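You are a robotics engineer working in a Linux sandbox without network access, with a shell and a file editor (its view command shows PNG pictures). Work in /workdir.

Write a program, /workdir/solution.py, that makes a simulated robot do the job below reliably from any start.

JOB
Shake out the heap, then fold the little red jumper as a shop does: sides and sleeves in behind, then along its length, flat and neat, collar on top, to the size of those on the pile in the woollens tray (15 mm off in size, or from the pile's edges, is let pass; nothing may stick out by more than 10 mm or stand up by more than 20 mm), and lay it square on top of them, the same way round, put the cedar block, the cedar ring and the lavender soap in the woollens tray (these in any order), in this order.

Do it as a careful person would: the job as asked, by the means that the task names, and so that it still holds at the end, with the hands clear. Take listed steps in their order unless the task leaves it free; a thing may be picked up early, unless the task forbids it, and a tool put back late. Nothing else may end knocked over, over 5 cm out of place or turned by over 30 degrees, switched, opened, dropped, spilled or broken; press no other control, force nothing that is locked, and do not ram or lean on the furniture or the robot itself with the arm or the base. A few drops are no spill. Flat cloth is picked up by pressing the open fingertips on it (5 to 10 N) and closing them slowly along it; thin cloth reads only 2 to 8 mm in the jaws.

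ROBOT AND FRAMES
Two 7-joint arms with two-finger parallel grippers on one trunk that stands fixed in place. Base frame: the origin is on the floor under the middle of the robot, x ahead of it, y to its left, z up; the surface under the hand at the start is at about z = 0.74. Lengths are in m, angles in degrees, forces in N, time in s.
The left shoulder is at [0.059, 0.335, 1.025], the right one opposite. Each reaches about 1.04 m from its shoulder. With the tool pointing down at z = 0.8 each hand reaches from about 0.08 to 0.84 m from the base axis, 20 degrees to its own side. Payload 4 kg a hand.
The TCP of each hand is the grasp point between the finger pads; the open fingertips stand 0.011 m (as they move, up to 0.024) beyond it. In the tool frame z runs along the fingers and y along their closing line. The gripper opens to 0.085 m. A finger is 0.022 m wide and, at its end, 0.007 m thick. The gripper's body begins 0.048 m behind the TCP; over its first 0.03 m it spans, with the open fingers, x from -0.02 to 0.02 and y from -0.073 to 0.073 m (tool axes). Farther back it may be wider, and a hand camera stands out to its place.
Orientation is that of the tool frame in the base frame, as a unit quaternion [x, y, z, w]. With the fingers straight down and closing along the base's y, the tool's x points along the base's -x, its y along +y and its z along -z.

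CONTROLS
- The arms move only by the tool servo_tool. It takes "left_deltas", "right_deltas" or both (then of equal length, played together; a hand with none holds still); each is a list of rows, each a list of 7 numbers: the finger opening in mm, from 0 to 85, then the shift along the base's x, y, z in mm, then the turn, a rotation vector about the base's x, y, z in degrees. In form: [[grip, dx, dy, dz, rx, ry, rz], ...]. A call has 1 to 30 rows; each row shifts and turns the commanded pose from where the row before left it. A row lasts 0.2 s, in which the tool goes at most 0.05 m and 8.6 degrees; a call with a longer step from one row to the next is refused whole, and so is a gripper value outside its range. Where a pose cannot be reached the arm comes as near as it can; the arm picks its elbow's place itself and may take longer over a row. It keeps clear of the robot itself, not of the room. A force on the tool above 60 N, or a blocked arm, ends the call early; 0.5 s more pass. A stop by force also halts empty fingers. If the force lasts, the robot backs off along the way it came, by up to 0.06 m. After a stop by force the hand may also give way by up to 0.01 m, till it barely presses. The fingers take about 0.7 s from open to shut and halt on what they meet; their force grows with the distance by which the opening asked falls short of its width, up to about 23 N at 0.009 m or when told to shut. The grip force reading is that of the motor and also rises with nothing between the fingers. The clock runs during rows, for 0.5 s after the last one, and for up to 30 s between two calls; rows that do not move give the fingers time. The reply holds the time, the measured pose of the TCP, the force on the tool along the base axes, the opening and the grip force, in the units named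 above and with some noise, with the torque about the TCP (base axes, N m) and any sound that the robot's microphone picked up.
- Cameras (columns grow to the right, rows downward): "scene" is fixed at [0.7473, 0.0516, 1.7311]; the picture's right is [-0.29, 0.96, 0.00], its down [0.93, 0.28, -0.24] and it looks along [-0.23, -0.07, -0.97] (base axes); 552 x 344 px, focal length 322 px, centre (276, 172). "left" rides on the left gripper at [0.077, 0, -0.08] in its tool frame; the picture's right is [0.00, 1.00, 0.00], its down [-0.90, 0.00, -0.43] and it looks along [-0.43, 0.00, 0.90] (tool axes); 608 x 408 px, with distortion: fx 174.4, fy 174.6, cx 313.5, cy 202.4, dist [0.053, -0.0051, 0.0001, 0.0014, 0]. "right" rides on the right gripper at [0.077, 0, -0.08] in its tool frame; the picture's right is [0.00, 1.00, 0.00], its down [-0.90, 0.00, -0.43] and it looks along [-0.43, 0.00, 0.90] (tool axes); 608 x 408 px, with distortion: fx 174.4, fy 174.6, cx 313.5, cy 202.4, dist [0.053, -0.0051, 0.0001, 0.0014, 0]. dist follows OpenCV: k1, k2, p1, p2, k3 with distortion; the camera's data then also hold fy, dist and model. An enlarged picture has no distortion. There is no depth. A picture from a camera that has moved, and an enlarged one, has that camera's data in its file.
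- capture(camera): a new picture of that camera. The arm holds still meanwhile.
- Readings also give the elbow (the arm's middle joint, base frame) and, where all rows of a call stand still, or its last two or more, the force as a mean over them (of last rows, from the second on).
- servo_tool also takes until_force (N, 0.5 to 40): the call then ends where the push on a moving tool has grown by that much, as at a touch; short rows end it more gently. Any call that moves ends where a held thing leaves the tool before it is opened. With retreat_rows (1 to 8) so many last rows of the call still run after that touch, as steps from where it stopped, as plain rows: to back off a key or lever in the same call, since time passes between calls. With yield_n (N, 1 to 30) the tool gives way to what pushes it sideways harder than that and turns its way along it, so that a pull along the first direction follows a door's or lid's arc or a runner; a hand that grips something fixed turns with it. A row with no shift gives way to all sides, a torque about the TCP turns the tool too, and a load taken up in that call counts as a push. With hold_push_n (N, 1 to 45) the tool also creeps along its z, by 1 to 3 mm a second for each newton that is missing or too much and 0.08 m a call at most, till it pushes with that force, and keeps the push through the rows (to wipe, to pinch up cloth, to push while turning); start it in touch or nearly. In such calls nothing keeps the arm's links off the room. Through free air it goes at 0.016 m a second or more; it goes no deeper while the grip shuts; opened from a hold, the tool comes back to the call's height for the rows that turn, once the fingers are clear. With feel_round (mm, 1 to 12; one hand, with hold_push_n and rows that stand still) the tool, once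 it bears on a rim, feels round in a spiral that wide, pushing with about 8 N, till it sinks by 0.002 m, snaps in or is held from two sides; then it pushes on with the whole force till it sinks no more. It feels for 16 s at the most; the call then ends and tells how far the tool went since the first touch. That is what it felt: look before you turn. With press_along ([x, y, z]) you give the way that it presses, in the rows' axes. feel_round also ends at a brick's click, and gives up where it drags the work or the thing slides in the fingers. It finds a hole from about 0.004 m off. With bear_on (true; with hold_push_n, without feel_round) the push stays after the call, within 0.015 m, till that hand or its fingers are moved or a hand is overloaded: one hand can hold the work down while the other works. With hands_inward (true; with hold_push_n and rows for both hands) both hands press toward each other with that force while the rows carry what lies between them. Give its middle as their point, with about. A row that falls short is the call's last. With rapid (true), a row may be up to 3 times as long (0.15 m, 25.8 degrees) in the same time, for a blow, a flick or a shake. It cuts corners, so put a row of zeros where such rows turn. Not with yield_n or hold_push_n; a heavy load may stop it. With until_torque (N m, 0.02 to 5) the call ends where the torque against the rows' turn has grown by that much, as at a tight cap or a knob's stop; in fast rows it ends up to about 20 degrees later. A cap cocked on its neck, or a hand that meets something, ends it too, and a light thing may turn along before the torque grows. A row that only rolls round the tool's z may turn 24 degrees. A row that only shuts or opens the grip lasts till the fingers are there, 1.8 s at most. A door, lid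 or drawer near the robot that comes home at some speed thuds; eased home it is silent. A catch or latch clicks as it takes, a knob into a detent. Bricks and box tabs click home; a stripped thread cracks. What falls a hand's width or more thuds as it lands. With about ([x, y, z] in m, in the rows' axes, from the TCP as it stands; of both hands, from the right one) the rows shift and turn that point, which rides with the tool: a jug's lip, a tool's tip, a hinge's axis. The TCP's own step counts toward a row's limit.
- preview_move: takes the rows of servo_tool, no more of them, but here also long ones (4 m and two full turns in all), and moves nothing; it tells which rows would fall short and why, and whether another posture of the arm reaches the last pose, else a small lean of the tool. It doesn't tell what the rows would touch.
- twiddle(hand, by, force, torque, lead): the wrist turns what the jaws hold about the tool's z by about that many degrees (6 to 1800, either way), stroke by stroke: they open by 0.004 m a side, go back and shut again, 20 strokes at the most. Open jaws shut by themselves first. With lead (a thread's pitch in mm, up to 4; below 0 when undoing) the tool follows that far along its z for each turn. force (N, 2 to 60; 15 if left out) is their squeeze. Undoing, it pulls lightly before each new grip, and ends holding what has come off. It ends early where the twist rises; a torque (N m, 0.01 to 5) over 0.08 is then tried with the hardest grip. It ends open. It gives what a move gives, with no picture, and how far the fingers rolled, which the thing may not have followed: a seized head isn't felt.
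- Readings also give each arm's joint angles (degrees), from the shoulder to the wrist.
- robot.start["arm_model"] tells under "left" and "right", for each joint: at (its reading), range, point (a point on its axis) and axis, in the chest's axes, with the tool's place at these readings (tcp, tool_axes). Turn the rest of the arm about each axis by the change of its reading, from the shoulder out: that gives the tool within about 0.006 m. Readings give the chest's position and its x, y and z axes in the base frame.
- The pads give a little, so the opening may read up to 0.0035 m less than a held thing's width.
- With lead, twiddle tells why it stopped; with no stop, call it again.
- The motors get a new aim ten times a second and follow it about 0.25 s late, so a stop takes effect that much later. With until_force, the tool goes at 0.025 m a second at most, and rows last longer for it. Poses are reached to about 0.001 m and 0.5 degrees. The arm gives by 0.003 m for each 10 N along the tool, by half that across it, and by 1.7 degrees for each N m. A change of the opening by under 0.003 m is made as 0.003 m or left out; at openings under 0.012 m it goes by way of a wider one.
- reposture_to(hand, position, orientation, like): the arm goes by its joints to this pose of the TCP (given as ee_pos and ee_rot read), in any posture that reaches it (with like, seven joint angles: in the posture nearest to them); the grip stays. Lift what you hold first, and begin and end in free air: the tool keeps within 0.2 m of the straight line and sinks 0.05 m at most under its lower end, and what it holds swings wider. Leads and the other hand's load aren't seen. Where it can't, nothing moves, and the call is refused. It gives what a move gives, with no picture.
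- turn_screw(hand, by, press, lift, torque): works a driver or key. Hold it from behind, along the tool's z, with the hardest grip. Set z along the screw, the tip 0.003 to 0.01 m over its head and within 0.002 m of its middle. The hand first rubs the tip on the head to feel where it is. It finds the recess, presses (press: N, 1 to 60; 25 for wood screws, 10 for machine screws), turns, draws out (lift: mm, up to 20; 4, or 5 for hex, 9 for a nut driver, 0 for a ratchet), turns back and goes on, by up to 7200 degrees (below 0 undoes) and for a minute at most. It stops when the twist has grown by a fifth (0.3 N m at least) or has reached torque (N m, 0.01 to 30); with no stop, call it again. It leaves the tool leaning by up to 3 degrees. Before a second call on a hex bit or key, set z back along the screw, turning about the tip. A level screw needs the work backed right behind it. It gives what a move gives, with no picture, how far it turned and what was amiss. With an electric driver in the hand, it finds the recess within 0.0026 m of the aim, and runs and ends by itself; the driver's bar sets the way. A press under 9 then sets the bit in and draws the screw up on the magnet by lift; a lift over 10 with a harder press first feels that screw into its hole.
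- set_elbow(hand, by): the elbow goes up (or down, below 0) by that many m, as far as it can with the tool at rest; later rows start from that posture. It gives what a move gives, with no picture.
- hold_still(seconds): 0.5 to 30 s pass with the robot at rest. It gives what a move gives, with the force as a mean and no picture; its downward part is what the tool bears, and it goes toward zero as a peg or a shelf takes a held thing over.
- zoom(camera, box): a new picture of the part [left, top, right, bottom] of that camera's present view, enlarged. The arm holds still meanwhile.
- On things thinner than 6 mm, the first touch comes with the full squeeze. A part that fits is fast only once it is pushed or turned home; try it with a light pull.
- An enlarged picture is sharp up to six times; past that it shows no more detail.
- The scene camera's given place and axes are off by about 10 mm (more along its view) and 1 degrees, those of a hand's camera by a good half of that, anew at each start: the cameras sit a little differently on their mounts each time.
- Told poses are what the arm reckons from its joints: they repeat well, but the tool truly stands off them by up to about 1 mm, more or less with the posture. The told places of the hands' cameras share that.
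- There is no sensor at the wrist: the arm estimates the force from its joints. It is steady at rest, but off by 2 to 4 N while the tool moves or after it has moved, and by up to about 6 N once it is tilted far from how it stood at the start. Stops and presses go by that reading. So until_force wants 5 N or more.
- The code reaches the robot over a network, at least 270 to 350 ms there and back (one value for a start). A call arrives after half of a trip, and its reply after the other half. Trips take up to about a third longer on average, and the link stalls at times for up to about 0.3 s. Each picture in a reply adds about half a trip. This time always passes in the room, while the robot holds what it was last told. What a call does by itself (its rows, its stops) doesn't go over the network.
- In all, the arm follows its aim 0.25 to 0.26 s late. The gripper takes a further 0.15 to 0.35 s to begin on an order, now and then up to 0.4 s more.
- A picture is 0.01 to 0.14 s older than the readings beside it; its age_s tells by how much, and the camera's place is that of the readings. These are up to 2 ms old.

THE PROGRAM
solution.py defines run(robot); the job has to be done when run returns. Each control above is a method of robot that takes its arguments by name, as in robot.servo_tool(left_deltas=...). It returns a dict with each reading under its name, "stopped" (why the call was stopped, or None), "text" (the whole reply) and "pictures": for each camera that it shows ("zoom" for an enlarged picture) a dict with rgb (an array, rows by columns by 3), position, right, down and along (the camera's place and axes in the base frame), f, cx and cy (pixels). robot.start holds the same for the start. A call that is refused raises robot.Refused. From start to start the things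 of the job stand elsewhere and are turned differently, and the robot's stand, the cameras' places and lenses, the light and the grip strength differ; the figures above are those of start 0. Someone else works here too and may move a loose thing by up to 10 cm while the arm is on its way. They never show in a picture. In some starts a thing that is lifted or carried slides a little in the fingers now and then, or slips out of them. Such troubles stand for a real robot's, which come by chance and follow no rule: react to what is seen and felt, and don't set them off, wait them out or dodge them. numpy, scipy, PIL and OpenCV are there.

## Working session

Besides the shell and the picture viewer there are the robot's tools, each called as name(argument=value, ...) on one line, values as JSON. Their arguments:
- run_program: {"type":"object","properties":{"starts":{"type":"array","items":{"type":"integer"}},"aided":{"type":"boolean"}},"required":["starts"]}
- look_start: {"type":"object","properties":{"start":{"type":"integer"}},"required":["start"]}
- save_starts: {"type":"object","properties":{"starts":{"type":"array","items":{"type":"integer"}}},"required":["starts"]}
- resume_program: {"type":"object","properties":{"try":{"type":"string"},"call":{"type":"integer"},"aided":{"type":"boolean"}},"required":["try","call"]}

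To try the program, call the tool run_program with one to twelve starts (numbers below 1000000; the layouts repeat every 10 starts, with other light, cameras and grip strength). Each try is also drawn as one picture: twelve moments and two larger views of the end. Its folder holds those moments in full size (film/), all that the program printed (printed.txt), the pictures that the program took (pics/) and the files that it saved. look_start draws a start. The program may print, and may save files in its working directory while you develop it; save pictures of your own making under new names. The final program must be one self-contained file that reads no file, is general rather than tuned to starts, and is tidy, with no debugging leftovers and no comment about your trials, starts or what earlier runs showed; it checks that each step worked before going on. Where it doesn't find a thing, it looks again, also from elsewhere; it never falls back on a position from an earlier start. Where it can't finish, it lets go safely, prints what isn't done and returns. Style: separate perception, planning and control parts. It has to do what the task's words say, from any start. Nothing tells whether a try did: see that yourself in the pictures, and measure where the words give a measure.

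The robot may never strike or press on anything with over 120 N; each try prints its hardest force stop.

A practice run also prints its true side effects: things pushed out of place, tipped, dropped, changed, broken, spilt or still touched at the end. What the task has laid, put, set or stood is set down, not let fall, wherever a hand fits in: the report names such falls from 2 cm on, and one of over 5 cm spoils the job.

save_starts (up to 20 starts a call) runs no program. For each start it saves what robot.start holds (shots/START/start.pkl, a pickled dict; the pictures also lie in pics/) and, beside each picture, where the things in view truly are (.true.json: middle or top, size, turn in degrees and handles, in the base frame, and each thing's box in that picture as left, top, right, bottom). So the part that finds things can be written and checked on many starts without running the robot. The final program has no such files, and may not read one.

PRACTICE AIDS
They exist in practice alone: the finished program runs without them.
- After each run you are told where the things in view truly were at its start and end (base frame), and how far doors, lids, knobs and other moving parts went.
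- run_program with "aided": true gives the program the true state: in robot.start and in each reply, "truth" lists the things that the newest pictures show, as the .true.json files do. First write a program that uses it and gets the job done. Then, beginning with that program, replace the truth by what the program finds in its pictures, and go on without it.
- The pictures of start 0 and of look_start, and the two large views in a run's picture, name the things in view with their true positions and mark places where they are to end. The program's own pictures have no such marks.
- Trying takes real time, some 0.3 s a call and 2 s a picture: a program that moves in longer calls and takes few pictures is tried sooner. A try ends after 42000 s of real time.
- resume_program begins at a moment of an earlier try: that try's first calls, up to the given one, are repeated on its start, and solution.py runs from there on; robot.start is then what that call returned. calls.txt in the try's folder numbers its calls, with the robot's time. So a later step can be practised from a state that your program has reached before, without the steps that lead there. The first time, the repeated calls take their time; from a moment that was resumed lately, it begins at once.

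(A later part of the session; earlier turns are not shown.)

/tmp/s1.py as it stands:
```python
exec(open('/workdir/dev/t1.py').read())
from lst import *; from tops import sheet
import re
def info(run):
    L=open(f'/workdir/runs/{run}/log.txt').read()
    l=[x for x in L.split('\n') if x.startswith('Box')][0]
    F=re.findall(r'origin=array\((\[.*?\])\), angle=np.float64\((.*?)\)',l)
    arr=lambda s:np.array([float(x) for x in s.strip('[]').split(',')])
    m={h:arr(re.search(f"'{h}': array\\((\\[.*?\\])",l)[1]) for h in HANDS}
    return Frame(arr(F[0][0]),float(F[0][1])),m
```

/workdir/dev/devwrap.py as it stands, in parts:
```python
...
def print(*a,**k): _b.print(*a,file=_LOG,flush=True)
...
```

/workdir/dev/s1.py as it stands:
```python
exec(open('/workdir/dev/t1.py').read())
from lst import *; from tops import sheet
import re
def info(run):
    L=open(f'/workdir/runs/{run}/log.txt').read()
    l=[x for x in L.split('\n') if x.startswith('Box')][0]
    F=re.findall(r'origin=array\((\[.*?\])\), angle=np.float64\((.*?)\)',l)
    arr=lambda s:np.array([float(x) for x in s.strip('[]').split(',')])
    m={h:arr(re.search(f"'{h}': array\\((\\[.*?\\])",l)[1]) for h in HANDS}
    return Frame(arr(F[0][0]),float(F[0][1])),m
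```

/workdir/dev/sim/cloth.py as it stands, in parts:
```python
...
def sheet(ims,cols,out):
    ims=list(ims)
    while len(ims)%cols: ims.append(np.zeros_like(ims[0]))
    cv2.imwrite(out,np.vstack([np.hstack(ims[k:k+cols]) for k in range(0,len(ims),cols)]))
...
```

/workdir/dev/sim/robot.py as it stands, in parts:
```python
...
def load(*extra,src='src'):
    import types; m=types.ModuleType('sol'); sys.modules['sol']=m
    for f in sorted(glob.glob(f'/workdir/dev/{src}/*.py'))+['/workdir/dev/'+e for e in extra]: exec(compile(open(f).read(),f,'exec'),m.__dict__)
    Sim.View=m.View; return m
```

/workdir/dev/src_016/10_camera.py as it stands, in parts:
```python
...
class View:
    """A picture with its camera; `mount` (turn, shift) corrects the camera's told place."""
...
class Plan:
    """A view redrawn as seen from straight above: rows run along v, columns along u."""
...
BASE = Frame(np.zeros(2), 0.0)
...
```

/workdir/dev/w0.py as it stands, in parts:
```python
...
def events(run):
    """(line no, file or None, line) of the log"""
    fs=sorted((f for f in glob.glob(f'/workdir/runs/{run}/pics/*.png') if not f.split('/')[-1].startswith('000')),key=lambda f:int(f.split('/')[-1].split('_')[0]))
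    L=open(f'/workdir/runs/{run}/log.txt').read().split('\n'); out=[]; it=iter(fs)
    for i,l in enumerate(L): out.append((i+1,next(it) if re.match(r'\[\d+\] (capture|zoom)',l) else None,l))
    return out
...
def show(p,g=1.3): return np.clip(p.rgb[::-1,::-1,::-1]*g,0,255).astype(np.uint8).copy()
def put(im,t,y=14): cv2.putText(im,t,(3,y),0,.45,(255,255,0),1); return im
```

```bash
cd /workdir/dev; cat e9.py devwrap.py; cat /tmp/w0.py /tmp/w2.py /tmp/v1.py
```

```text
def variant(robot):
    return int(robot.start['pictures']['scene']['rgb'].sum())%12
mm=lambda x:np.round(1000*np.array(x)).astype(int).tolist()
def strip_info(b): return dict(sides=mm(b.sides([.02,.06,.12,.18,.24,.3])),chest=mm(b.chest),neck=mm(b.neck),ext=mm(b.cloth.extent(b.hem).T.ravel()),ang=round(b.collar.angle-b.hem.angle,1))
def packet_info(p):
    h=p.heights-PILE_TOP if len(p.heights) else np.zeros(1); b=p.bulge()
    return dict(edges=mm(p.edges.T.ravel()),ext=mm(p.extent.T.ravel()),size=mm(np.ptp(p.edges,axis=0)),skew=round(p.skew,1),n=len(h),h=mm(np.percentile(h,[50,99.5])),bulge=mm(p.pile.frame.local(b[1])),faults=p.faults())
_diff=Cloth.differs
def _diff2(s,o,xy):
    r=_diff(s,o,xy)
    if r: print('DIFFERS',xy)
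    return r
Cloth.differs=_diff2
class Log(Job):
    def see_body(s,laid):
        b=Job.see_body(s,laid); print('body',b.hem,b.neck,round(b.collar.angle,1),b.front_up,b.lies_flat(),b.shoulder_bare()); return b
    def see_strip(s,laid):
        b=Job.see_strip(s,laid); print('strip',b.hem,strip_info(b),b.faults(s.pile.size[0])); return b
    def see_strand(s):
        b=Job.see_strand(s); print('strand',b.left,b.right,b.cuff_to_cuff); return b
    def see_packet(s):
        p=Job.see_packet(s); print('packet',s.pile.frame,packet_info(p),s.robot.truth.get('little red jumper')); return p
    def see_pile(s): Job.see_pile(s); print(s.pile,s.tray,s.arms.mount)
    def see_stowed(s):
        t=Job.see_stowed(s); print('stowed',[(x.name,x.xy) for x in t]); return t
    def flatten(s): s.see_packet(); return Job.flatten(s)
class Exp(Log):
    PATIENCE=0
    def fold_jumper(s):
        for n in range(2):
            print('ROUND',n)
            try: print('RESULT',s.fold_once()); break
            except Setback: print('SETBACK',_tb.format_exc()); s.release()
            if time.monotonic()-s.last_start>4500: break
def run(robot):
    job=Exp(robot); job.robot=robot; job.k=variant(robot); print('variant',job.k)
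    print('UNDONE',job.do())

# ---- development wrapper
import time as _time, builtins as _b, traceback as _tb
_LOG=open('log.txt','w')
np.set_printoptions(precision=3, suppress=True, linewidth=200)
def print(*a,**k): _b.print(*a,file=_LOG,flush=True)
class _Proxy:
    def __init__(s,r): s._r=r; s.start=r.start; s.Refused=r.Refused; s.n=0; s.truth={}; s._t(r.start); s.t0=_time.time()
    def _t(s,o):
        T=o.get('truth')
        if T:
            for t in (T['things'] if isinstance(T,dict) else T):
                if t['name'] not in s.truth or 'folded' not in t['name'] or t['centre'][2]>0.77: s.truth[t['name']]=t
    def __getattr__(s,name):
        def f(**kw):
            t=_time.time(); o=getattr(s._r,name)(**kw); s.n+=1; s._t(o)
            if name in('capture','zoom'):
                j=s.truth.get('little red jumper') if o.get('truth') else None
                print(f"[{s.n}] {name} {kw['camera']}", *( ['T',str(j['own_corners']).replace(' ',''),j['neck'],j['lies_open'],j['top_z']] if j and name=='capture' else []))
            elif name=='preview_move': print(f"[{s.n}] preview",o['text'])
            else:
                n=len(kw.get('left_deltas') or kw.get('right_deltas') or [])
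                hs=[h for h in HANDS if h+'_deltas' in kw or kw.get('hand')==h] or HANDS
                print(f"[{s.n}] {name[:5]} n{n}{'r' if kw.get('rapid') else ''} {_time.time()-t:.0f}s t={o['time_s']}",*[f"{h[0].upper()}{np.round(o[h+'_ee_pos'],3).tolist()} w{1000*o[h+'_width']:.1f} F{o[h+'_wrist_force']} q{np.round(o[h+'_joint angles']).astype(int).tolist()}".replace(', ',',') for h in hs])
                extra=[l for l in o['text'].split('\n') if l and not l.startswith(('time_s','left_','right_','chest','right joints allow','left joints allow','truth'))]
                if extra: print('     text:',' | '.join(extra)[:300])
            return o
        return f
_run=run
_play0=Arms._play
def _play1(s,poses,touching,options):
    e=_play0(s,poses,touching,options)
    if e=='fell short': print('     SHORT',{h:(a.pos,round(norm(s._stride(a,Aim(*s.measured(h)))[1]),1)) for h,a in poses[-1].items()})
    return e
Arms._play=_play1
def run(robot):
    p=_Proxy(robot)
    try: _run(p)
    except Exception: print(_tb.format_exc()); _b.print('EXC',_tb.format_exc().strip().split('\n')[-1])
    print('real',round(_time.time()-p.t0))
import sys; sys.path.insert(0,'/workdir/dev'); sys.path.insert(0,'/tmp')
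from s1 import *
arr=lambda s:np.array([float(x) for x in s.strip('[]').split(',')])
def events(run):
    """(line no, file or None, line) of the log"""
    fs=sorted((f for f in glob.glob(f'/workdir/runs/{run}/pics/*.png') if not f.split('/')[-1].startswith('000')),key=lambda f:int(f.split('/')[-1].split('_')[0]))
    L=open(f'/workdir/runs/{run}/log.txt').read().split('\n'); out=[]; it=iter(fs)
    for i,l in enumerate(L): out.append((i+1,next(it) if re.match(r'\[\d+\] (capture|zoom)',l) else None,l))
    return out
def frame_of(l):
    m=re.search(r'origin=array\((\[.*?\])\), angle=(?:np.float64\()?([-\d.e]+)',l); return Frame(arr(m[1]),float(m[2]))
def packets(run):
    """per round: list of (views, frame, line)"""
    G,m=info(run); R=[]; zs=[]
    for i,f,l in events(run):
        if l.startswith('ROUND'): R.append([])
        if f and 'zoom' in f: zs.append(f)
        if l.startswith('packet'): R[-1].append((zs[-2:],frame_of(l),l))
    return R,m
def show(p,g=1.3): return np.clip(p.rgb[::-1,::-1,::-1]*g,0,255).astype(np.uint8).copy()
def put(im,t,y=14): cv2.putText(im,t,(3,y),0,.45,(255,255,0),1); return im
from w0 import *
# usage: w2.py run a b [run a b ...]  -> top views of the zooms (all looks with ALL=1)
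import os
ims=[]; A=sys.argv[1:]; step=float(os.environ.get('STEP',.0028))
for run,a,b in zip(A[::3],A[1::3],A[2::3]):
    run=run if '_' in run else '015_start'+run
    G,m=info(run); E=events(run)
    for i,f,l in E[int(a)-1:int(b)]:
        if f and ('zoom' in f or os.environ.get('ALL')):
            h=l.split()[2]; v=View(load(f),m[h]); im=show(Plan(v,BASE,(-1.0,-.02),(.15,.87),.004,step))
            ims.append(put(im,f'{run[9:]} L{i} {h[0]} {E[i][2][:6]}'))
sheet(ims,int(os.environ.get('COLS',4)),'/tmp/a.png')
from w0 import *
# v1.py RUNNO k... : last body, last strip, packet before stowing
ims=[]
for k in sys.argv[2:]:
    run=f'{sys.argv[1]}_start{k}'; G,m=info(run); E=events(run); z=[]; B=S=None; P=[]
    for i,f,l in E:
        if f and 'zoom' in f: z.append(f)
        if l.startswith('body'): B=(z[-1],frame_of(l))
        if l.startswith('strip'): S=(z[-1],frame_of(l))
        if l.startswith('packet'): P.append((z[-2],frame_of(l)))
    if not P: continue
    a=show(Plan(View(load(B[0]),m['right']),B[1],(-.27,.27),(-.03,.51),.004,.0015))
    b=show(Plan(View(load(S[0]),m['right']),S[1],(-.13,.13),(-.02,.385),.01,.001125))
    c=show(Plan(View(load(P[-2][0]),m['left']),P[-2][1],(-.12,.12),(-.12,.12),Packet.HEIGHT,.24/360))
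    ims.append(put(np.hstack([x[:360] for x in (a,b,c)]),k))
sheet(ims,2,'/tmp/a.png')
```

```bash
cd /workdir/runs; for k in 112 113 114 115 116 117 118 119 120 121 122 123; do echo "== $k"; grep -n -E "^(strand|body|strip|ROUND|RESULT|SETBACK)" 021_start$k/log.txt | sed -E 's/End\(xy=array//g; s/angle=//g; s/np.float64//g' | cut -c1-150; done
```

```text
== 112
30:ROUND 0
45:strand ([ 0.46 , -0.153]), 94.23459752656592) ([ 0.44, -0.46]), -93.63945982925387) False
48:strand ([ 0.459, -0.153]), 94.62432331971631) ([ 0.44, -0.46]), -93.60801308454566) False
63:strand ([ 0.456, -0.18 ]), 67.05286166053976) ([ 0.395, -0.881]), -80.77757810172007) True
66:strand ([ 0.457, -0.18 ]), 66.98378916364918) ([ 0.395, -0.881]), -80.69292344937584) True
84:strand ([ 0.662, -0.16 ]), 84.31863570504689) ([ 0.666, -0.881]), -84.82385698544758) True
107:body Frame(origin=array([ 0.311, -0.328]), (-10.109648649759038)) [-0.001  0.359] -9.2 True True True
110:body Frame(origin=array([ 0.311, -0.328]), (-10.342752995863718)) [0.    0.359] -9.2 True True True
113:body Frame(origin=array([ 0.311, -0.328]), (-10.184933381397226)) [-0.001  0.359] -9.5 True True True
132:strip Frame(origin=array([ 0.307, -0.254]), (-19.519506877519596)) {'sides': [[86, 84, 80, 82, 86, 90], [78, 80, 83, 86, 85, 87]], 'chest': [87, 8
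142:strip Frame(origin=array([ 0.307, -0.255]), (-19.490057907912078)) {'sides': [[86, 84, 80, 82, 86, 90], [78, 81, 83, 85, 85, 87]], 'chest': [87, 8
190:RESULT []
== 113
44:ROUND 0
59:strand ([ 0.474, -0.154]), 81.27887081019463) ([ 0.442, -0.467]), -94.76856432192679) False
62:strand ([ 0.474, -0.154]), 81.65680141736496) ([ 0.442, -0.467]), -94.74220297878949) False
77:strand ([ 0.458, -0.178]), 67.53618557180162) ([ 0.394, -0.877]), -85.84192633993925) True
80:strand ([ 0.458, -0.178]), 67.40375110154734) ([ 0.394, -0.877]), -85.81267331306687) True
98:strand ([ 0.672, -0.157]), 68.30160876190554) ([ 0.662, -0.887]), -89.03234634154042) True
121:body Frame(origin=array([ 0.251, -0.32 ]), (-15.524839722919678)) [0.002 0.356] -12.7 True True True
124:body Frame(origin=array([ 0.251, -0.321]), (-15.523027030934104)) [0.002 0.356] -12.8 True True True
127:body Frame(origin=array([ 0.252, -0.321]), (-15.513087297455943)) [0.002 0.355] -12.9 True True True
146:strip Frame(origin=array([ 0.308, -0.25 ]), (-21.333624023671007)) {'sides': [[83, 82, 80, 84, 88, 92], [79, 81, 82, 85, 88, 91]], 'chest': [90, 8
156:strip Frame(origin=array([ 0.308, -0.25 ]), (-21.342218515131204)) {'sides': [[83, 82, 80, 84, 88, 92], [79, 81, 82, 85, 88, 91]], 'chest': [90, 8
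204:RESULT []
== 114
43:ROUND 0
58:strand ([ 0.459, -0.157]), 91.04447199888678) ([ 0.446, -0.463]), -95.65529004507631) False
61:strand ([ 0.459, -0.157]), 90.70097539728404) ([ 0.446, -0.463]), -95.74946271068887) False
76:strand ([ 0.45 , -0.176]), 73.77312592472059) ([ 0.377, -0.837]), -106.00682611689258) True
79:strand ([ 0.45 , -0.176]), 73.77745179681399) ([ 0.377, -0.837]), -106.06380029498924) True
97:strand ([ 0.673, -0.162]), 84.15943807073367) ([ 0.66 , -0.843]), -91.15663816351834) True
120:body Frame(origin=array([ 0.31 , -0.323]), (-9.298728304411181)) [0.002 0.36 ] -8.1 True True False
123:body Frame(origin=array([ 0.309, -0.323]), (-9.461153278775203)) [0.003 0.361] -8.3 True True False
126:body Frame(origin=array([ 0.309, -0.323]), (-9.567113458085045)) [0.003 0.361] -8.4 True True False
137:body Frame(origin=array([ 0.309, -0.323]), (-9.37607226226612)) [0.002 0.36 ] -8.0 True True True
140:body Frame(origin=array([ 0.309, -0.323]), (-9.231162285927795)) [0.002 0.36 ] -8.0 True True True
159:strip Frame(origin=array([ 0.313, -0.251]), (-21.517153567982955)) {'sides': [[85, 86, 87, 85, 89, 95], [82, 84, 88, 89, 89, 94]], 'chest': [90, 8
169:strip Frame(origin=array([ 0.312, -0.251]), (-21.476831401248646)) {'sides': [[86, 87, 87, 84, 89, 95], [83, 84, 88, 89, 90, 94]], 'chest': [90, 8
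217:RESULT []
== 115
42:ROUND 0
57:strand ([ 0.431, -0.138]), 110.91987487174124) ([ 0.499, -0.501]), -82.38480240335771) False
60:strand ([ 0.431, -0.138]), 110.94358039084916) ([ 0.499, -0.501]), -82.34368135408823) False
75:strand ([ 0.467, -0.153]), 77.39499332385695) ([ 0.457, -0.872]), -71.22629526655876) True
78:strand ([ 0.467, -0.152]), 77.62303397096461) ([ 0.457, -0.872]), -71.28711978210907) True
96:strand ([ 0.66 , -0.172]), 67.79491597916943) ([ 0.66 , -0.891]), -65.36468601455923) True
99:strand ([ 0.66 , -0.171]), 67.82313756522213) ([ 0.66 , -0.891]), -65.09790689355683) True
113:strand ([ 0.454, -0.202]), 95.63833302357546) ([ 0.474, -0.679]), -99.1063329018841) False
116:strand ([ 0.454, -0.202]), 95.64301056855209) ([ 0.474, -0.679]), -99.2445168162485) False
131:strand ([ 0.439, -0.153]), 102.56292477390666) ([ 0.386, -0.88 ]), -83.909084313209) True
134:strand ([ 0.44 , -0.154]), 102.37945447823151) ([ 0.386, -0.88 ]), -83.77827778706819) True
152:strand ([ 0.655, -0.177]), 75.84671481239812) ([ 0.651, -0.897]), -74.1260025396609) True
155:strand ([ 0.655, -0.177]), 75.71353939679429) ([ 0.651, -0.897]), -74.00972982224596) True
169:strand ([ 0.465, -0.204]), 99.81872111712215) ([ 0.504, -0.676]), -91.7378526723301) False
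172:strand ([ 0.465, -0.204]), 99.85025689070076) ([ 0.503, -0.676]), -91.8964435752894) False
187:strand ([ 0.459, -0.194]), 71.5803017355924) ([ 0.51 , -0.852]), -80.21074716909584) True
190:strand ([ 0.459, -0.193]), 71.67267440767326) ([ 0.51 , -0.852]), -79.90662045437831) True
208:strand ([ 0.666, -0.125]), 90.01440972350288) ([ 0.67 , -0.838]), -71.9082248806665) True
231:body Frame(origin=array([ 0.312, -0.328]), (-9.66586846250045)) [0.011 0.355] -4.4 True True False
234:body Frame(origin=array([ 0.311, -0.328]), (-9.881259245418622)) [0.012 0.355] -4.4 True True False
237:body Frame(origin=array([ 0.311, -0.328]), (-9.733741845036983)) [0.012 0.355] -4.4 True True False
248:body Frame(origin=array([ 0.311, -0.329]), (-8.749212469809688)) [0.006 0.356] -4.6 True True True
251:body Frame(origin=array([ 0.311, -0.329]), (-8.789394841839243)) [0.006 0.356] -4.6 True True True
270:strip Frame(origin=array([ 0.305, -0.254]), (-21.115758443578734)) {'sides': [[85, 86, 86, 86, 90, 97], [79, 84, 88, 92, 90, 89]], 'chest': [92, 9
280:strip Frame(origin=array([ 0.305, -0.254]), (-20.9933979394178)) {'sides': [[85, 86, 87, 86, 90, 97], [79, 84, 88, 92, 91, 89]], 'chest': [92, 90]
327:RESULT []
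== 116
42:ROUND 0
57:strand ([ 0.44 , -0.131]), 102.02505636726313) ([ 0.501, -0.498]), -79.37711108548251) False
60:strand ([ 0.44 , -0.131]), 102.10690220618106) ([ 0.501, -0.498]), -79.32910899515153) False
75:strand ([ 0.475, -0.173]), 55.077106581963534) ([ 0.442, -0.857]), -68.68073090929856) True
78:strand ([ 0.475, -0.173]), 55.02776798917734) ([ 0.442, -0.857]), -69.09302408123447) True
96:strand ([ 0.658, -0.162]), 58.8916122964537) ([ 0.656, -0.866]), -65.42823709542148) True
99:strand ([ 0.658, -0.162]), 58.87016131371413) ([ 0.656, -0.866]), -65.36650035095138) True
113:strand ([ 0.456, -0.194]), 96.12638548852827) ([ 0.477, -0.675]), -81.02272980509669) False
116:strand ([ 0.456, -0.194]), 96.08548504765415) ([ 0.477, -0.675]), -81.12181070232536) False
131:strand ([ 0.469, -0.165]), 54.60591647141663) ([ 0.5  , -0.875]), -80.53344627880351) True
134:strand ([ 0.469, -0.165]), 54.5788819400409) ([ 0.5  , -0.875]), -80.58641634853463) True
154:strand ([ 0.665, -0.16 ]), 76.84758451841088) ([ 0.671, -0.894]), -76.69321856900353) True
157:strand ([ 0.665, -0.16 ]), 76.78730334688247) ([ 0.671, -0.894]), -77.0092590630543) True
171:strand ([ 0.476, -0.189]), 92.08192613134223) ([ 0.436, -0.56 ]), -100.05247265243734) False
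174:strand ([ 0.476, -0.189]), 92.22113775782546) ([ 0.436, -0.56 ]), -100.1449181156575) False
189:strand ([ 0.452, -0.183]), 75.77921674533721) ([ 0.395, -0.891]), -98.75596429369666) True
192:strand ([ 0.452, -0.183]), 75.92826638582622) ([ 0.395, -0.891]), -98.61663286957796) True
210:strand ([ 0.661, -0.152]), 72.0978176473447) ([ 0.655, -0.887]), -88.95379542603435) True
233:body Frame(origin=array([ 0.314, -0.324]), (-4.757694236018578)) [-0.009  0.358] -3.7 False True False
254:body Frame(origin=array([ 0.689, -0.389]), (-181.8983882600532)) [0.002 0.358] -181.2 True True False
257:body Frame(origin=array([ 0.689, -0.389]), (-182.07091767224438)) [0.003 0.358] -181.1 True True False
260:body Frame(origin=array([ 0.689, -0.389]), (-181.9310138080959)) [0.002 0.358] -181.2 True True False
272:body Frame(origin=array([ 0.689, -0.389]), (-182.0679339871202)) [0.002 0.358] -181.3 True True True
275:body Frame(origin=array([ 0.689, -0.389]), (-182.03728878537018)) [0.003 0.358] -181.3 True True True
296:strip Frame(origin=array([ 0.381, -0.533]), (58.074629179353025)) {'sides': [[83, 90, 94, 91, 89, 97], [92, 89, 90, 93, 90, 95]], 'chest': [89, 92
306:strip Frame(origin=array([ 0.381, -0.533]), (58.04281041723914)) {'sides': [[83, 89, 94, 91, 90, 97], [92, 89, 90, 93, 91, 95]], 'chest': [90, 92]
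369:RESULT []
== 117
42:ROUND 0
57:strand ([ 0.461, -0.151]), 91.16040129922506) ([ 0.435, -0.474]), -95.9601518966382) False
60:strand ([ 0.463, -0.151]), 90.10085063989953) ([ 0.435, -0.474]), -96.07127513879175) False
75:strand ([ 0.455, -0.183]), 70.21839984632734) ([ 0.467, -0.845]), -82.44129745278234) True
78:strand ([ 0.456, -0.183]), 70.0376052805164) ([ 0.467, -0.845]), -82.42949104742193) True
96:strand ([ 0.646, -0.147]), 70.15532628766452) ([ 0.66 , -0.844]), -52.666118741489434) True
99:strand ([ 0.646, -0.147]), 70.17346829788511) ([ 0.66 , -0.844]), -52.67958505065686) True
113:strand ([ 0.461, -0.203]), 92.73063475320775) ([ 0.446, -0.57 ]), -109.10051460331245) False
116:strand ([ 0.461, -0.203]), 92.73063475320775) ([ 0.446, -0.57 ]), -109.09821559500281) False
131:strand ([ 0.437, -0.163]), 91.39459218120072) ([ 0.456, -0.88 ]), -97.4123489934869) True
134:strand ([ 0.438, -0.163]), 91.34043034999496) ([ 0.456, -0.88 ]), -97.33525673579602) True
152:strand ([ 0.631, -0.163]), 93.08164840462149) ([ 0.649, -0.891]), -85.49486411090533) True
175:body Frame(origin=array([ 0.317, -0.314]), (-10.792351707067835)) [0.003 0.351] -9.7 False True False
196:body Frame(origin=array([ 0.694, -0.388]), (-178.26941668767856)) [-0.004  0.358] -179.8 True False False
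218:body Frame(origin=array([ 0.685, -0.389]), (-181.16552280102871)) [0.009 0.355] -178.2 True True True
221:body Frame(origin=array([ 0.684, -0.389]), (-181.09678799228186)) [0.009 0.353] -178.0 True True True
224:body Frame(origin=array([ 0.685, -0.389]), (-180.90072522666352)) [0.009 0.354] -177.8 True True True
245:strip Frame(origin=array([ 0.382, -0.539]), (58.315907156469976)) {'sides': [[83, 85, 85, 84, 84, 97], [87, 85, 81, 83, 86, 90]], 'chest': [84, 88
255:strip Frame(origin=array([ 0.382, -0.539]), (58.28656056206388)) {'sides': [[83, 84, 84, 84, 83, 97], [87, 85, 81, 83, 86, 90]], 'chest': [84, 88]
305:RESULT []
== 118
43:ROUND 0
58:strand ([ 0.435, -0.135]), 107.97546021514042) ([ 0.502, -0.506]), -80.70621451742919) False
61:strand ([ 0.435, -0.135]), 107.95150542855897) ([ 0.502, -0.506]), -80.70080528187724) False
76:strand ([ 0.463, -0.158]), 76.23584985117705) ([ 0.485, -0.878]), -71.58689107252853) True
79:strand ([ 0.463, -0.158]), 76.18637454077746) ([ 0.485, -0.878]), -71.53695584629197) True
97:strand ([ 0.665, -0.162]), 66.7038529726047) ([ 0.662, -0.875]), -58.38873257054443) True
100:strand ([ 0.665, -0.163]), 66.33997793427343) ([ 0.662, -0.875]), -58.445951513600434) True
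114:strand ([ 0.455, -0.182]), 108.35148753960614) ([ 0.463, -0.647]), -86.00678517105284) False
117:strand ([ 0.455, -0.182]), 108.31124842892122) ([ 0.463, -0.647]), -85.96512335887022) False
132:strand ([ 0.464, -0.157]), 80.89900436701446) ([ 0.535, -0.847]), -89.44438077219674) True
135:strand ([ 0.464, -0.157]), 80.76069680359724) ([ 0.536, -0.848]), -87.64041489910652) True
153:strand ([ 0.667, -0.162]), 81.40716000831358) ([ 0.67, -0.87]), -81.79644732507312) True
176:body Frame(origin=array([ 0.308, -0.316]), (-6.284439260298072)) [-0.01   0.356] -6.3 False True True
197:body Frame(origin=array([ 0.701, -0.389]), (-179.82481697583157)) [0.011 0.355] -175.6 True True True
200:body Frame(origin=array([ 0.701, -0.389]), (-179.68938855821824)) [0.01  0.355] -175.2 True True True
203:body Frame(origin=array([ 0.701, -0.389]), (-179.75560240001545)) [0.011 0.355] -175.3 True True True
224:strip Frame(origin=array([ 0.38 , -0.534]), (56.10700612212008)) {'sides': [[82, 95, 81, 83, 83, 88], [80, 89, 86, 84, 83, 86]], 'chest': [84, 85]
234:strip Frame(origin=array([ 0.38 , -0.533]), (55.990454393036)) {'sides': [[82, 94, 80, 83, 84, 87], [81, 89, 85, 84, 84, 85]], 'chest': [84, 85], 
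283:RESULT ["the collar isn't on top", 'the packet is rucked up']
== 119
30:ROUND 0
45:strand ([ 0.45 , -0.138]), 90.03522420876878) ([ 0.492, -0.399]), -76.16691410566398) False
48:strand ([ 0.45 , -0.138]), 90.08296439862447) ([ 0.492, -0.399]), -76.18147307126226) False
63:strand ([ 0.467, -0.169]), 64.37855825090477) ([ 0.514, -0.873]), -106.7958147021373) True
66:strand ([ 0.467, -0.169]), 64.32158872732671) ([ 0.514, -0.873]), -106.69228671092932) True
84:strand ([ 0.661, -0.158]), 59.26051338124159) ([ 0.655, -0.886]), -87.35215394946127) True
107:body Frame(origin=array([ 0.319, -0.323]), (-6.901686355146225)) [-0.009  0.358] -9.0 False True True
128:body Frame(origin=array([ 0.693, -0.39 ]), (-181.33442258662356)) [0.003 0.357] -179.8 True True False
131:body Frame(origin=array([ 0.692, -0.39 ]), (-181.2396097732631)) [0.003 0.355] -179.8 True True False
134:body Frame(origin=array([ 0.693, -0.39 ]), (-181.20154321089396)) [0.003 0.357] -179.9 True True False
147:body Frame(origin=array([ 0.692, -0.39 ]), (-181.59171210791183)) [0.004 0.355] -179.7 True True True
150:body Frame(origin=array([ 0.691, -0.39 ]), (-181.16578604497215)) [0.002 0.354] -179.7 True True True
171:strip Frame(origin=array([ 0.381, -0.542]), (57.42038098647418)) {'sides': [[85, 88, 83, 85, 87, 91], [87, 84, 85, 89, 87, 89]], 'chest': [87, 87]
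181:strip Frame(origin=array([ 0.381, -0.542]), (57.38605952201714)) {'sides': [[86, 88, 83, 85, 86, 90], [88, 85, 85, 88, 86, 89]], 'chest': [87, 87]
229:RESULT ['the packet is rucked up']
== 120
53:ROUND 0
68:strand ([ 0.454, -0.151]), 97.13264561479829) ([ 0.417, -0.465]), -97.32104532419169) False
71:strand ([ 0.454, -0.151]), 97.16307641986437) ([ 0.417, -0.465]), -97.32104532419169) False
86:strand ([ 0.454, -0.177]), 78.15248776158265) ([ 0.499, -0.873]), -80.16875252728738) True
89:strand ([ 0.454, -0.177]), 78.13556106458003) ([ 0.499, -0.873]), -80.16875252728738) True
109:strand ([ 0.653, -0.173]), 71.84251471011441) ([ 0.675, -0.868]), -67.98237657681328) True
132:body Frame(origin=array([ 0.312, -0.33 ]), (-6.826174468420437)) [-0.009  0.34 ] -6.0 True True False
135:body Frame(origin=array([ 0.312, -0.33 ]), (-6.76319777675703)) [-0.009  0.34 ] -5.8 True True False
138:body Frame(origin=array([ 0.312, -0.331]), (-6.6574120831535275)) [-0.009  0.34 ] -5.8 True True False
149:body Frame(origin=array([ 0.312, -0.33 ]), (-6.967242656735812)) [-0.007  0.341] -5.6 True True True
152:body Frame(origin=array([ 0.312, -0.331]), (-6.80321541660254)) [-0.008  0.34 ] -5.6 True True True
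171:strip Frame(origin=array([ 0.304, -0.25 ]), (-21.559774797554454)) {'sides': [[84, 83, 83, 83, 87, 90], [81, 84, 84, 83, 83, 87]], 'chest': [88, 8
181:strip Frame(origin=array([ 0.304, -0.25 ]), (-21.538137973002513)) {'sides': [[84, 83, 83, 83, 87, 90], [81, 84, 84, 83, 83, 87]], 'chest': [88, 8
244:RESULT []
== 121
30:ROUND 0
45:strand ([ 0.458, -0.133]), 82.4544144157917) ([ 0.487, -0.397]), -83.8214623301469) False
48:strand ([ 0.458, -0.133]), 82.46388028505473) ([ 0.488, -0.397]), -83.66581410859744) False
63:strand ([ 0.468, -0.172]), 68.6999132327708) ([ 0.499, -0.875]), -81.97763759599448) True
66:strand ([ 0.468, -0.172]), 68.71041829431495) ([ 0.499, -0.875]), -82.1117541408628) True
86:strand ([ 0.669, -0.154]), 76.53911963886537) ([ 0.664, -0.894]), -84.54362686722133) True
109:body Frame(origin=array([ 0.319, -0.318]), (-8.564325584499732)) [0.007 0.347] -7.7 False True False
130:body Frame(origin=array([ 0.701, -0.388]), (181.2482849017933)) [-0.     0.357] 182.3 True True False
133:body Frame(origin=array([ 0.701, -0.388]), (181.24689771130656)) [-0.     0.357] 182.2 True True False
136:body Frame(origin=array([ 0.701, -0.388]), (181.66445550222332)) [-0.002  0.357] 182.2 True True False
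149:body Frame(origin=array([ 0.701, -0.388]), (181.316987801598)) [-0.001  0.357] 182.1 True True True
152:body Frame(origin=array([ 0.701, -0.388]), (181.316987801598)) [-0.001  0.357] 182.1 True True True
173:strip Frame(origin=array([ 0.383, -0.53 ]), (57.955703765659756)) {'sides': [[89, 89, 90, 83, 87, 91], [87, 89, 89, 88, 86, 91]], 'chest': [87, 86
183:strip Frame(origin=array([ 0.383, -0.53 ]), (57.9574617237921)) {'sides': [[89, 89, 90, 83, 87, 91], [87, 89, 89, 88, 86, 91]], 'chest': [87, 86],
230:RESULT []
== 122
30:ROUND 0
45:strand ([ 0.46 , -0.152]), 91.82098066811265) ([ 0.444, -0.472]), -88.32839272440262) False
48:strand ([ 0.46 , -0.152]), 92.08490937454769) ([ 0.444, -0.472]), -88.25212415748103) False
65:strand ([ 0.447, -0.192]), 89.83746481218154) ([ 0.464, -0.849]), -76.64728823945853) True
68:strand ([ 0.447, -0.191]), 90.15982509439719) ([ 0.464, -0.849]), -76.69690780772099) True
86:strand ([ 0.645, -0.161]), 85.12744620576618) ([ 0.657, -0.844]), -80.55187871110178) True
89:strand ([ 0.645, -0.161]), 84.9065451226274) ([ 0.657, -0.844]), -80.64839117051145) True
103:strand ([ 0.461, -0.187]), 92.1036772661698) ([ 0.505, -0.577]), -62.52678012230824) False
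106:strand ([ 0.461, -0.187]), 91.96794157741297) ([ 0.505, -0.577]), -62.40792345275221) False
121:strand ([ 0.452, -0.192]), 84.28044143597467) ([ 0.477, -0.88 ]), -80.68779972781674) True
124:strand ([ 0.452, -0.191]), 84.27002677463602) ([ 0.477, -0.88 ]), -80.67096135155151) True
142:strand ([ 0.659, -0.144]), 82.91219160872978) ([ 0.666, -0.863]), -67.24654403181059) True
145:strand ([ 0.659, -0.144]), 82.9854041503236) ([ 0.666, -0.863]), -67.1296235599293) True
159:strand ([ 0.457, -0.2  ]), 90.85866381305702) ([ 0.424, -0.578]), -118.09164268239512) False
162:strand ([ 0.457, -0.2  ]), 90.85866381305702) ([ 0.424, -0.578]), -118.04043710018026) False
177:strand ([ 0.451, -0.158]), 83.48699210908836) ([ 0.473, -0.868]), -118.11408964367607) True
180:strand ([ 0.451, -0.159]), 83.7976757348254) ([ 0.473, -0.868]), -118.078714248208) True
== 123
43:ROUND 0
58:strand ([ 0.459, -0.151]), 94.75089275485072) ([ 0.468, -0.487]), -99.0604795955883) False
61:strand ([ 0.459, -0.151]), 94.65260631166535) ([ 0.468, -0.488]), -98.92956261687182) False
76:strand ([ 0.445, -0.178]), 75.40016293874348) ([ 0.407, -0.878]), -92.09565911452269) True
79:strand ([ 0.445, -0.178]), 75.42499012623533) ([ 0.407, -0.878]), -92.32595191791464) True
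97:strand ([ 0.665, -0.155]), 76.30614219729186) ([ 0.663, -0.89 ]), -87.86424458230759) True
120:body Frame(origin=array([ 0.317, -0.326]), (-8.063813831791816)) [0.002 0.36 ] -4.8 True True True
123:body Frame(origin=array([ 0.317, -0.326]), (-8.034613069004731)) [0.002 0.36 ] -4.7 True True True
126:body Frame(origin=array([ 0.317, -0.326]), (-8.07345440548647)) [0.002 0.36 ] -4.9 True True True
145:strip Frame(origin=array([ 0.313, -0.254]), (-21.57423060657498)) {'sides': [[84, 84, 83, 81, 87, 94], [77, 82, 85, 87, 86, 90]], 'chest': [88, 88
155:strip Frame(origin=array([ 0.312, -0.25 ]), (-21.62031630864024)) {'sides': [[84, 83, 83, 81, 87, 94], [77, 81, 85, 88, 85, 90]], 'chest': [88, 88
203:RESULT []
```

```bash
cd /tmp; export OMP_NUM_THREADS=1; COLS=6 STEP=.0032 python3 w2.py 021_start115 56 57 021_start115 74 75 021_start115 95 96 021_start115 130 131 021_start115 151 152 021_start115 207 208 021_start116 56 57 021_start116 74 75 021_start116 95 96 021_start116 130 131 021_start116 153 154 021_start116 209 210 021_start118 57 58 021_start118 75 76 021_start118 96 97 021_start117 56 57 021_start117 74 75 021_start117 95 96 021_start122 44 45 021_start122 64 65 021_start122 85 86 021_start122 120 121 021_start122 141 142; python3 -c "
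from PIL import Image; print(Image.open('/tmp/a.png').size)"
```

```text
(1842, 900)
```

View /tmp/a.png

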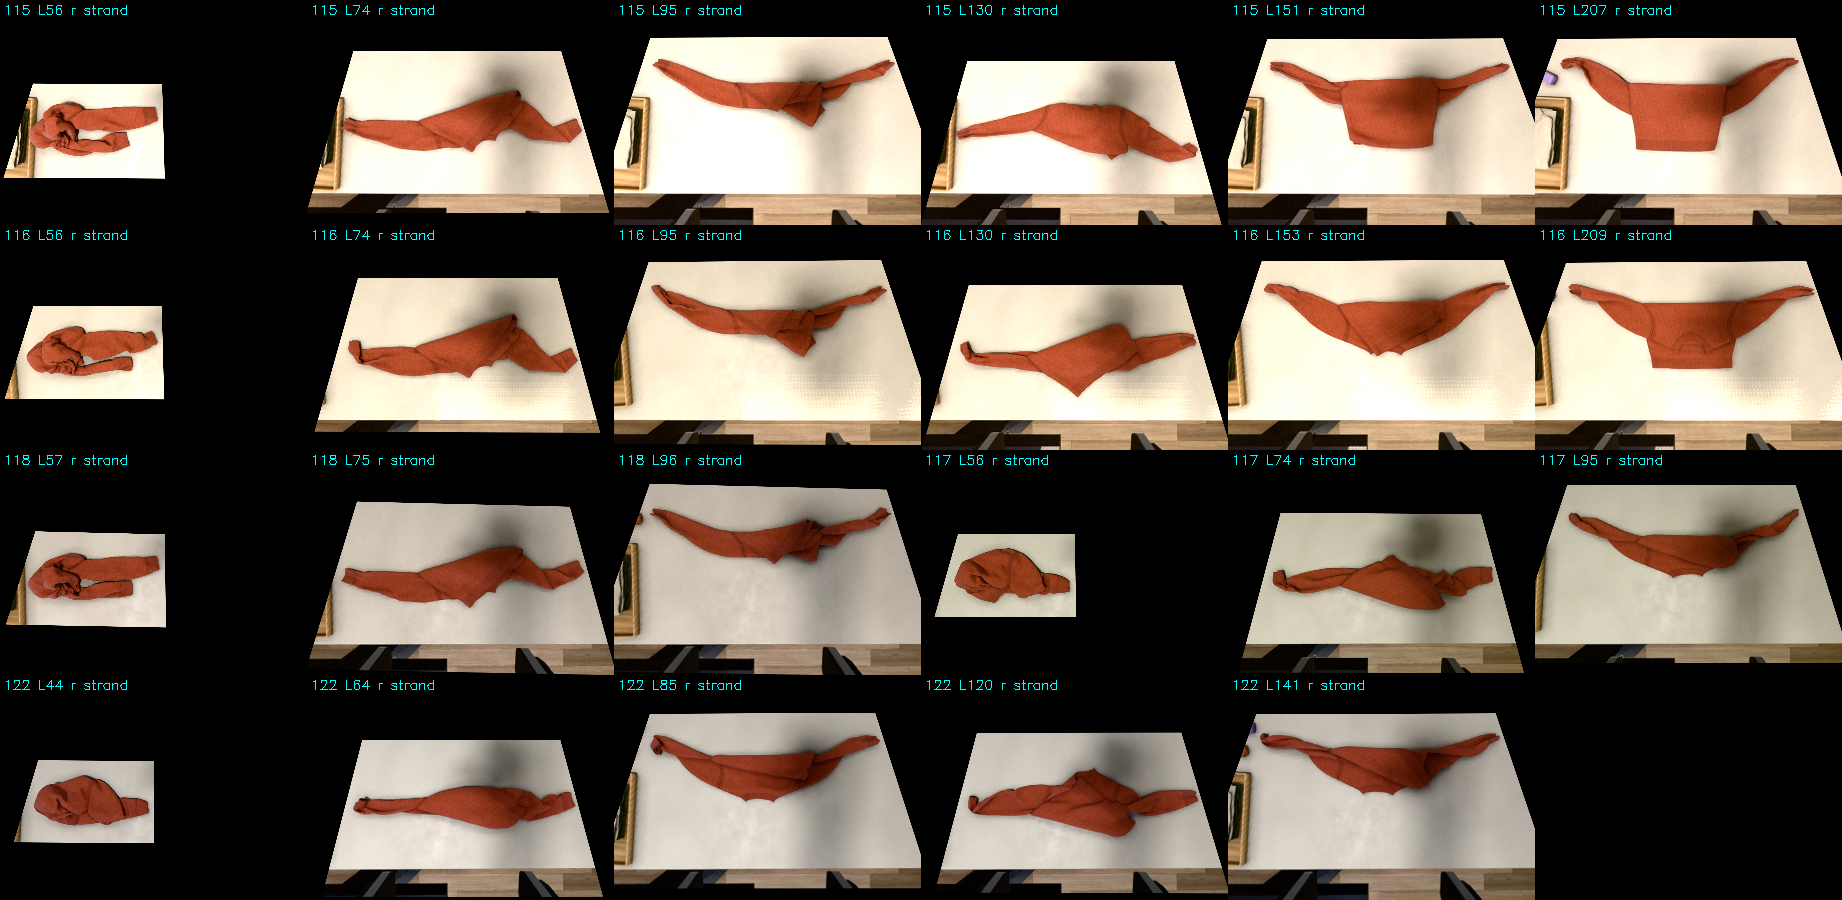

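```bash
cd /tmp; export OMP_NUM_THREADS=1; cat > w3.py <<'E'
from w0 import *
# w3.py RUNNO k... : first three distinct strands (first draw, cuff to cuff, spread)
import os
ims=[]; step=float(os.environ.get('STEP',.0034))
for k in sys.argv[2:]:
    run=f'{sys.argv[1]}_start{k}'; G,m=info(run); E=events(run); z=None; S=[]
    for i,f,l in E:
        if f and 'zoom' in f: z=f
        if l.startswith('strand'): S.append((i,z,l))
        if l.startswith('body'): break
    pick=[S[0]]+[s for s in S if s[2].endswith('True')][:1]
    sp=[s for s in S if float(re.search(r'array\(\[ *([-\d.]+)',s[2])[1])>.6][:1]
    for i,f,l in pick+sp:
        ims.append(put(show(Plan(View(load(f),m['right']),BASE,(-1.0,-.02),(.22,.80),.004,step)),f'{run} L{i}'))
sheet(ims,6,'/tmp/a.png')
E
python3 w3.py 016 100 101 102 103 104 105 106 107 108 109 110 111; cp a.png b.png;  python3 w3.py 021 112 113 114 115 116 117 118 119 120 121 122 123
```

```text
(no output)
```

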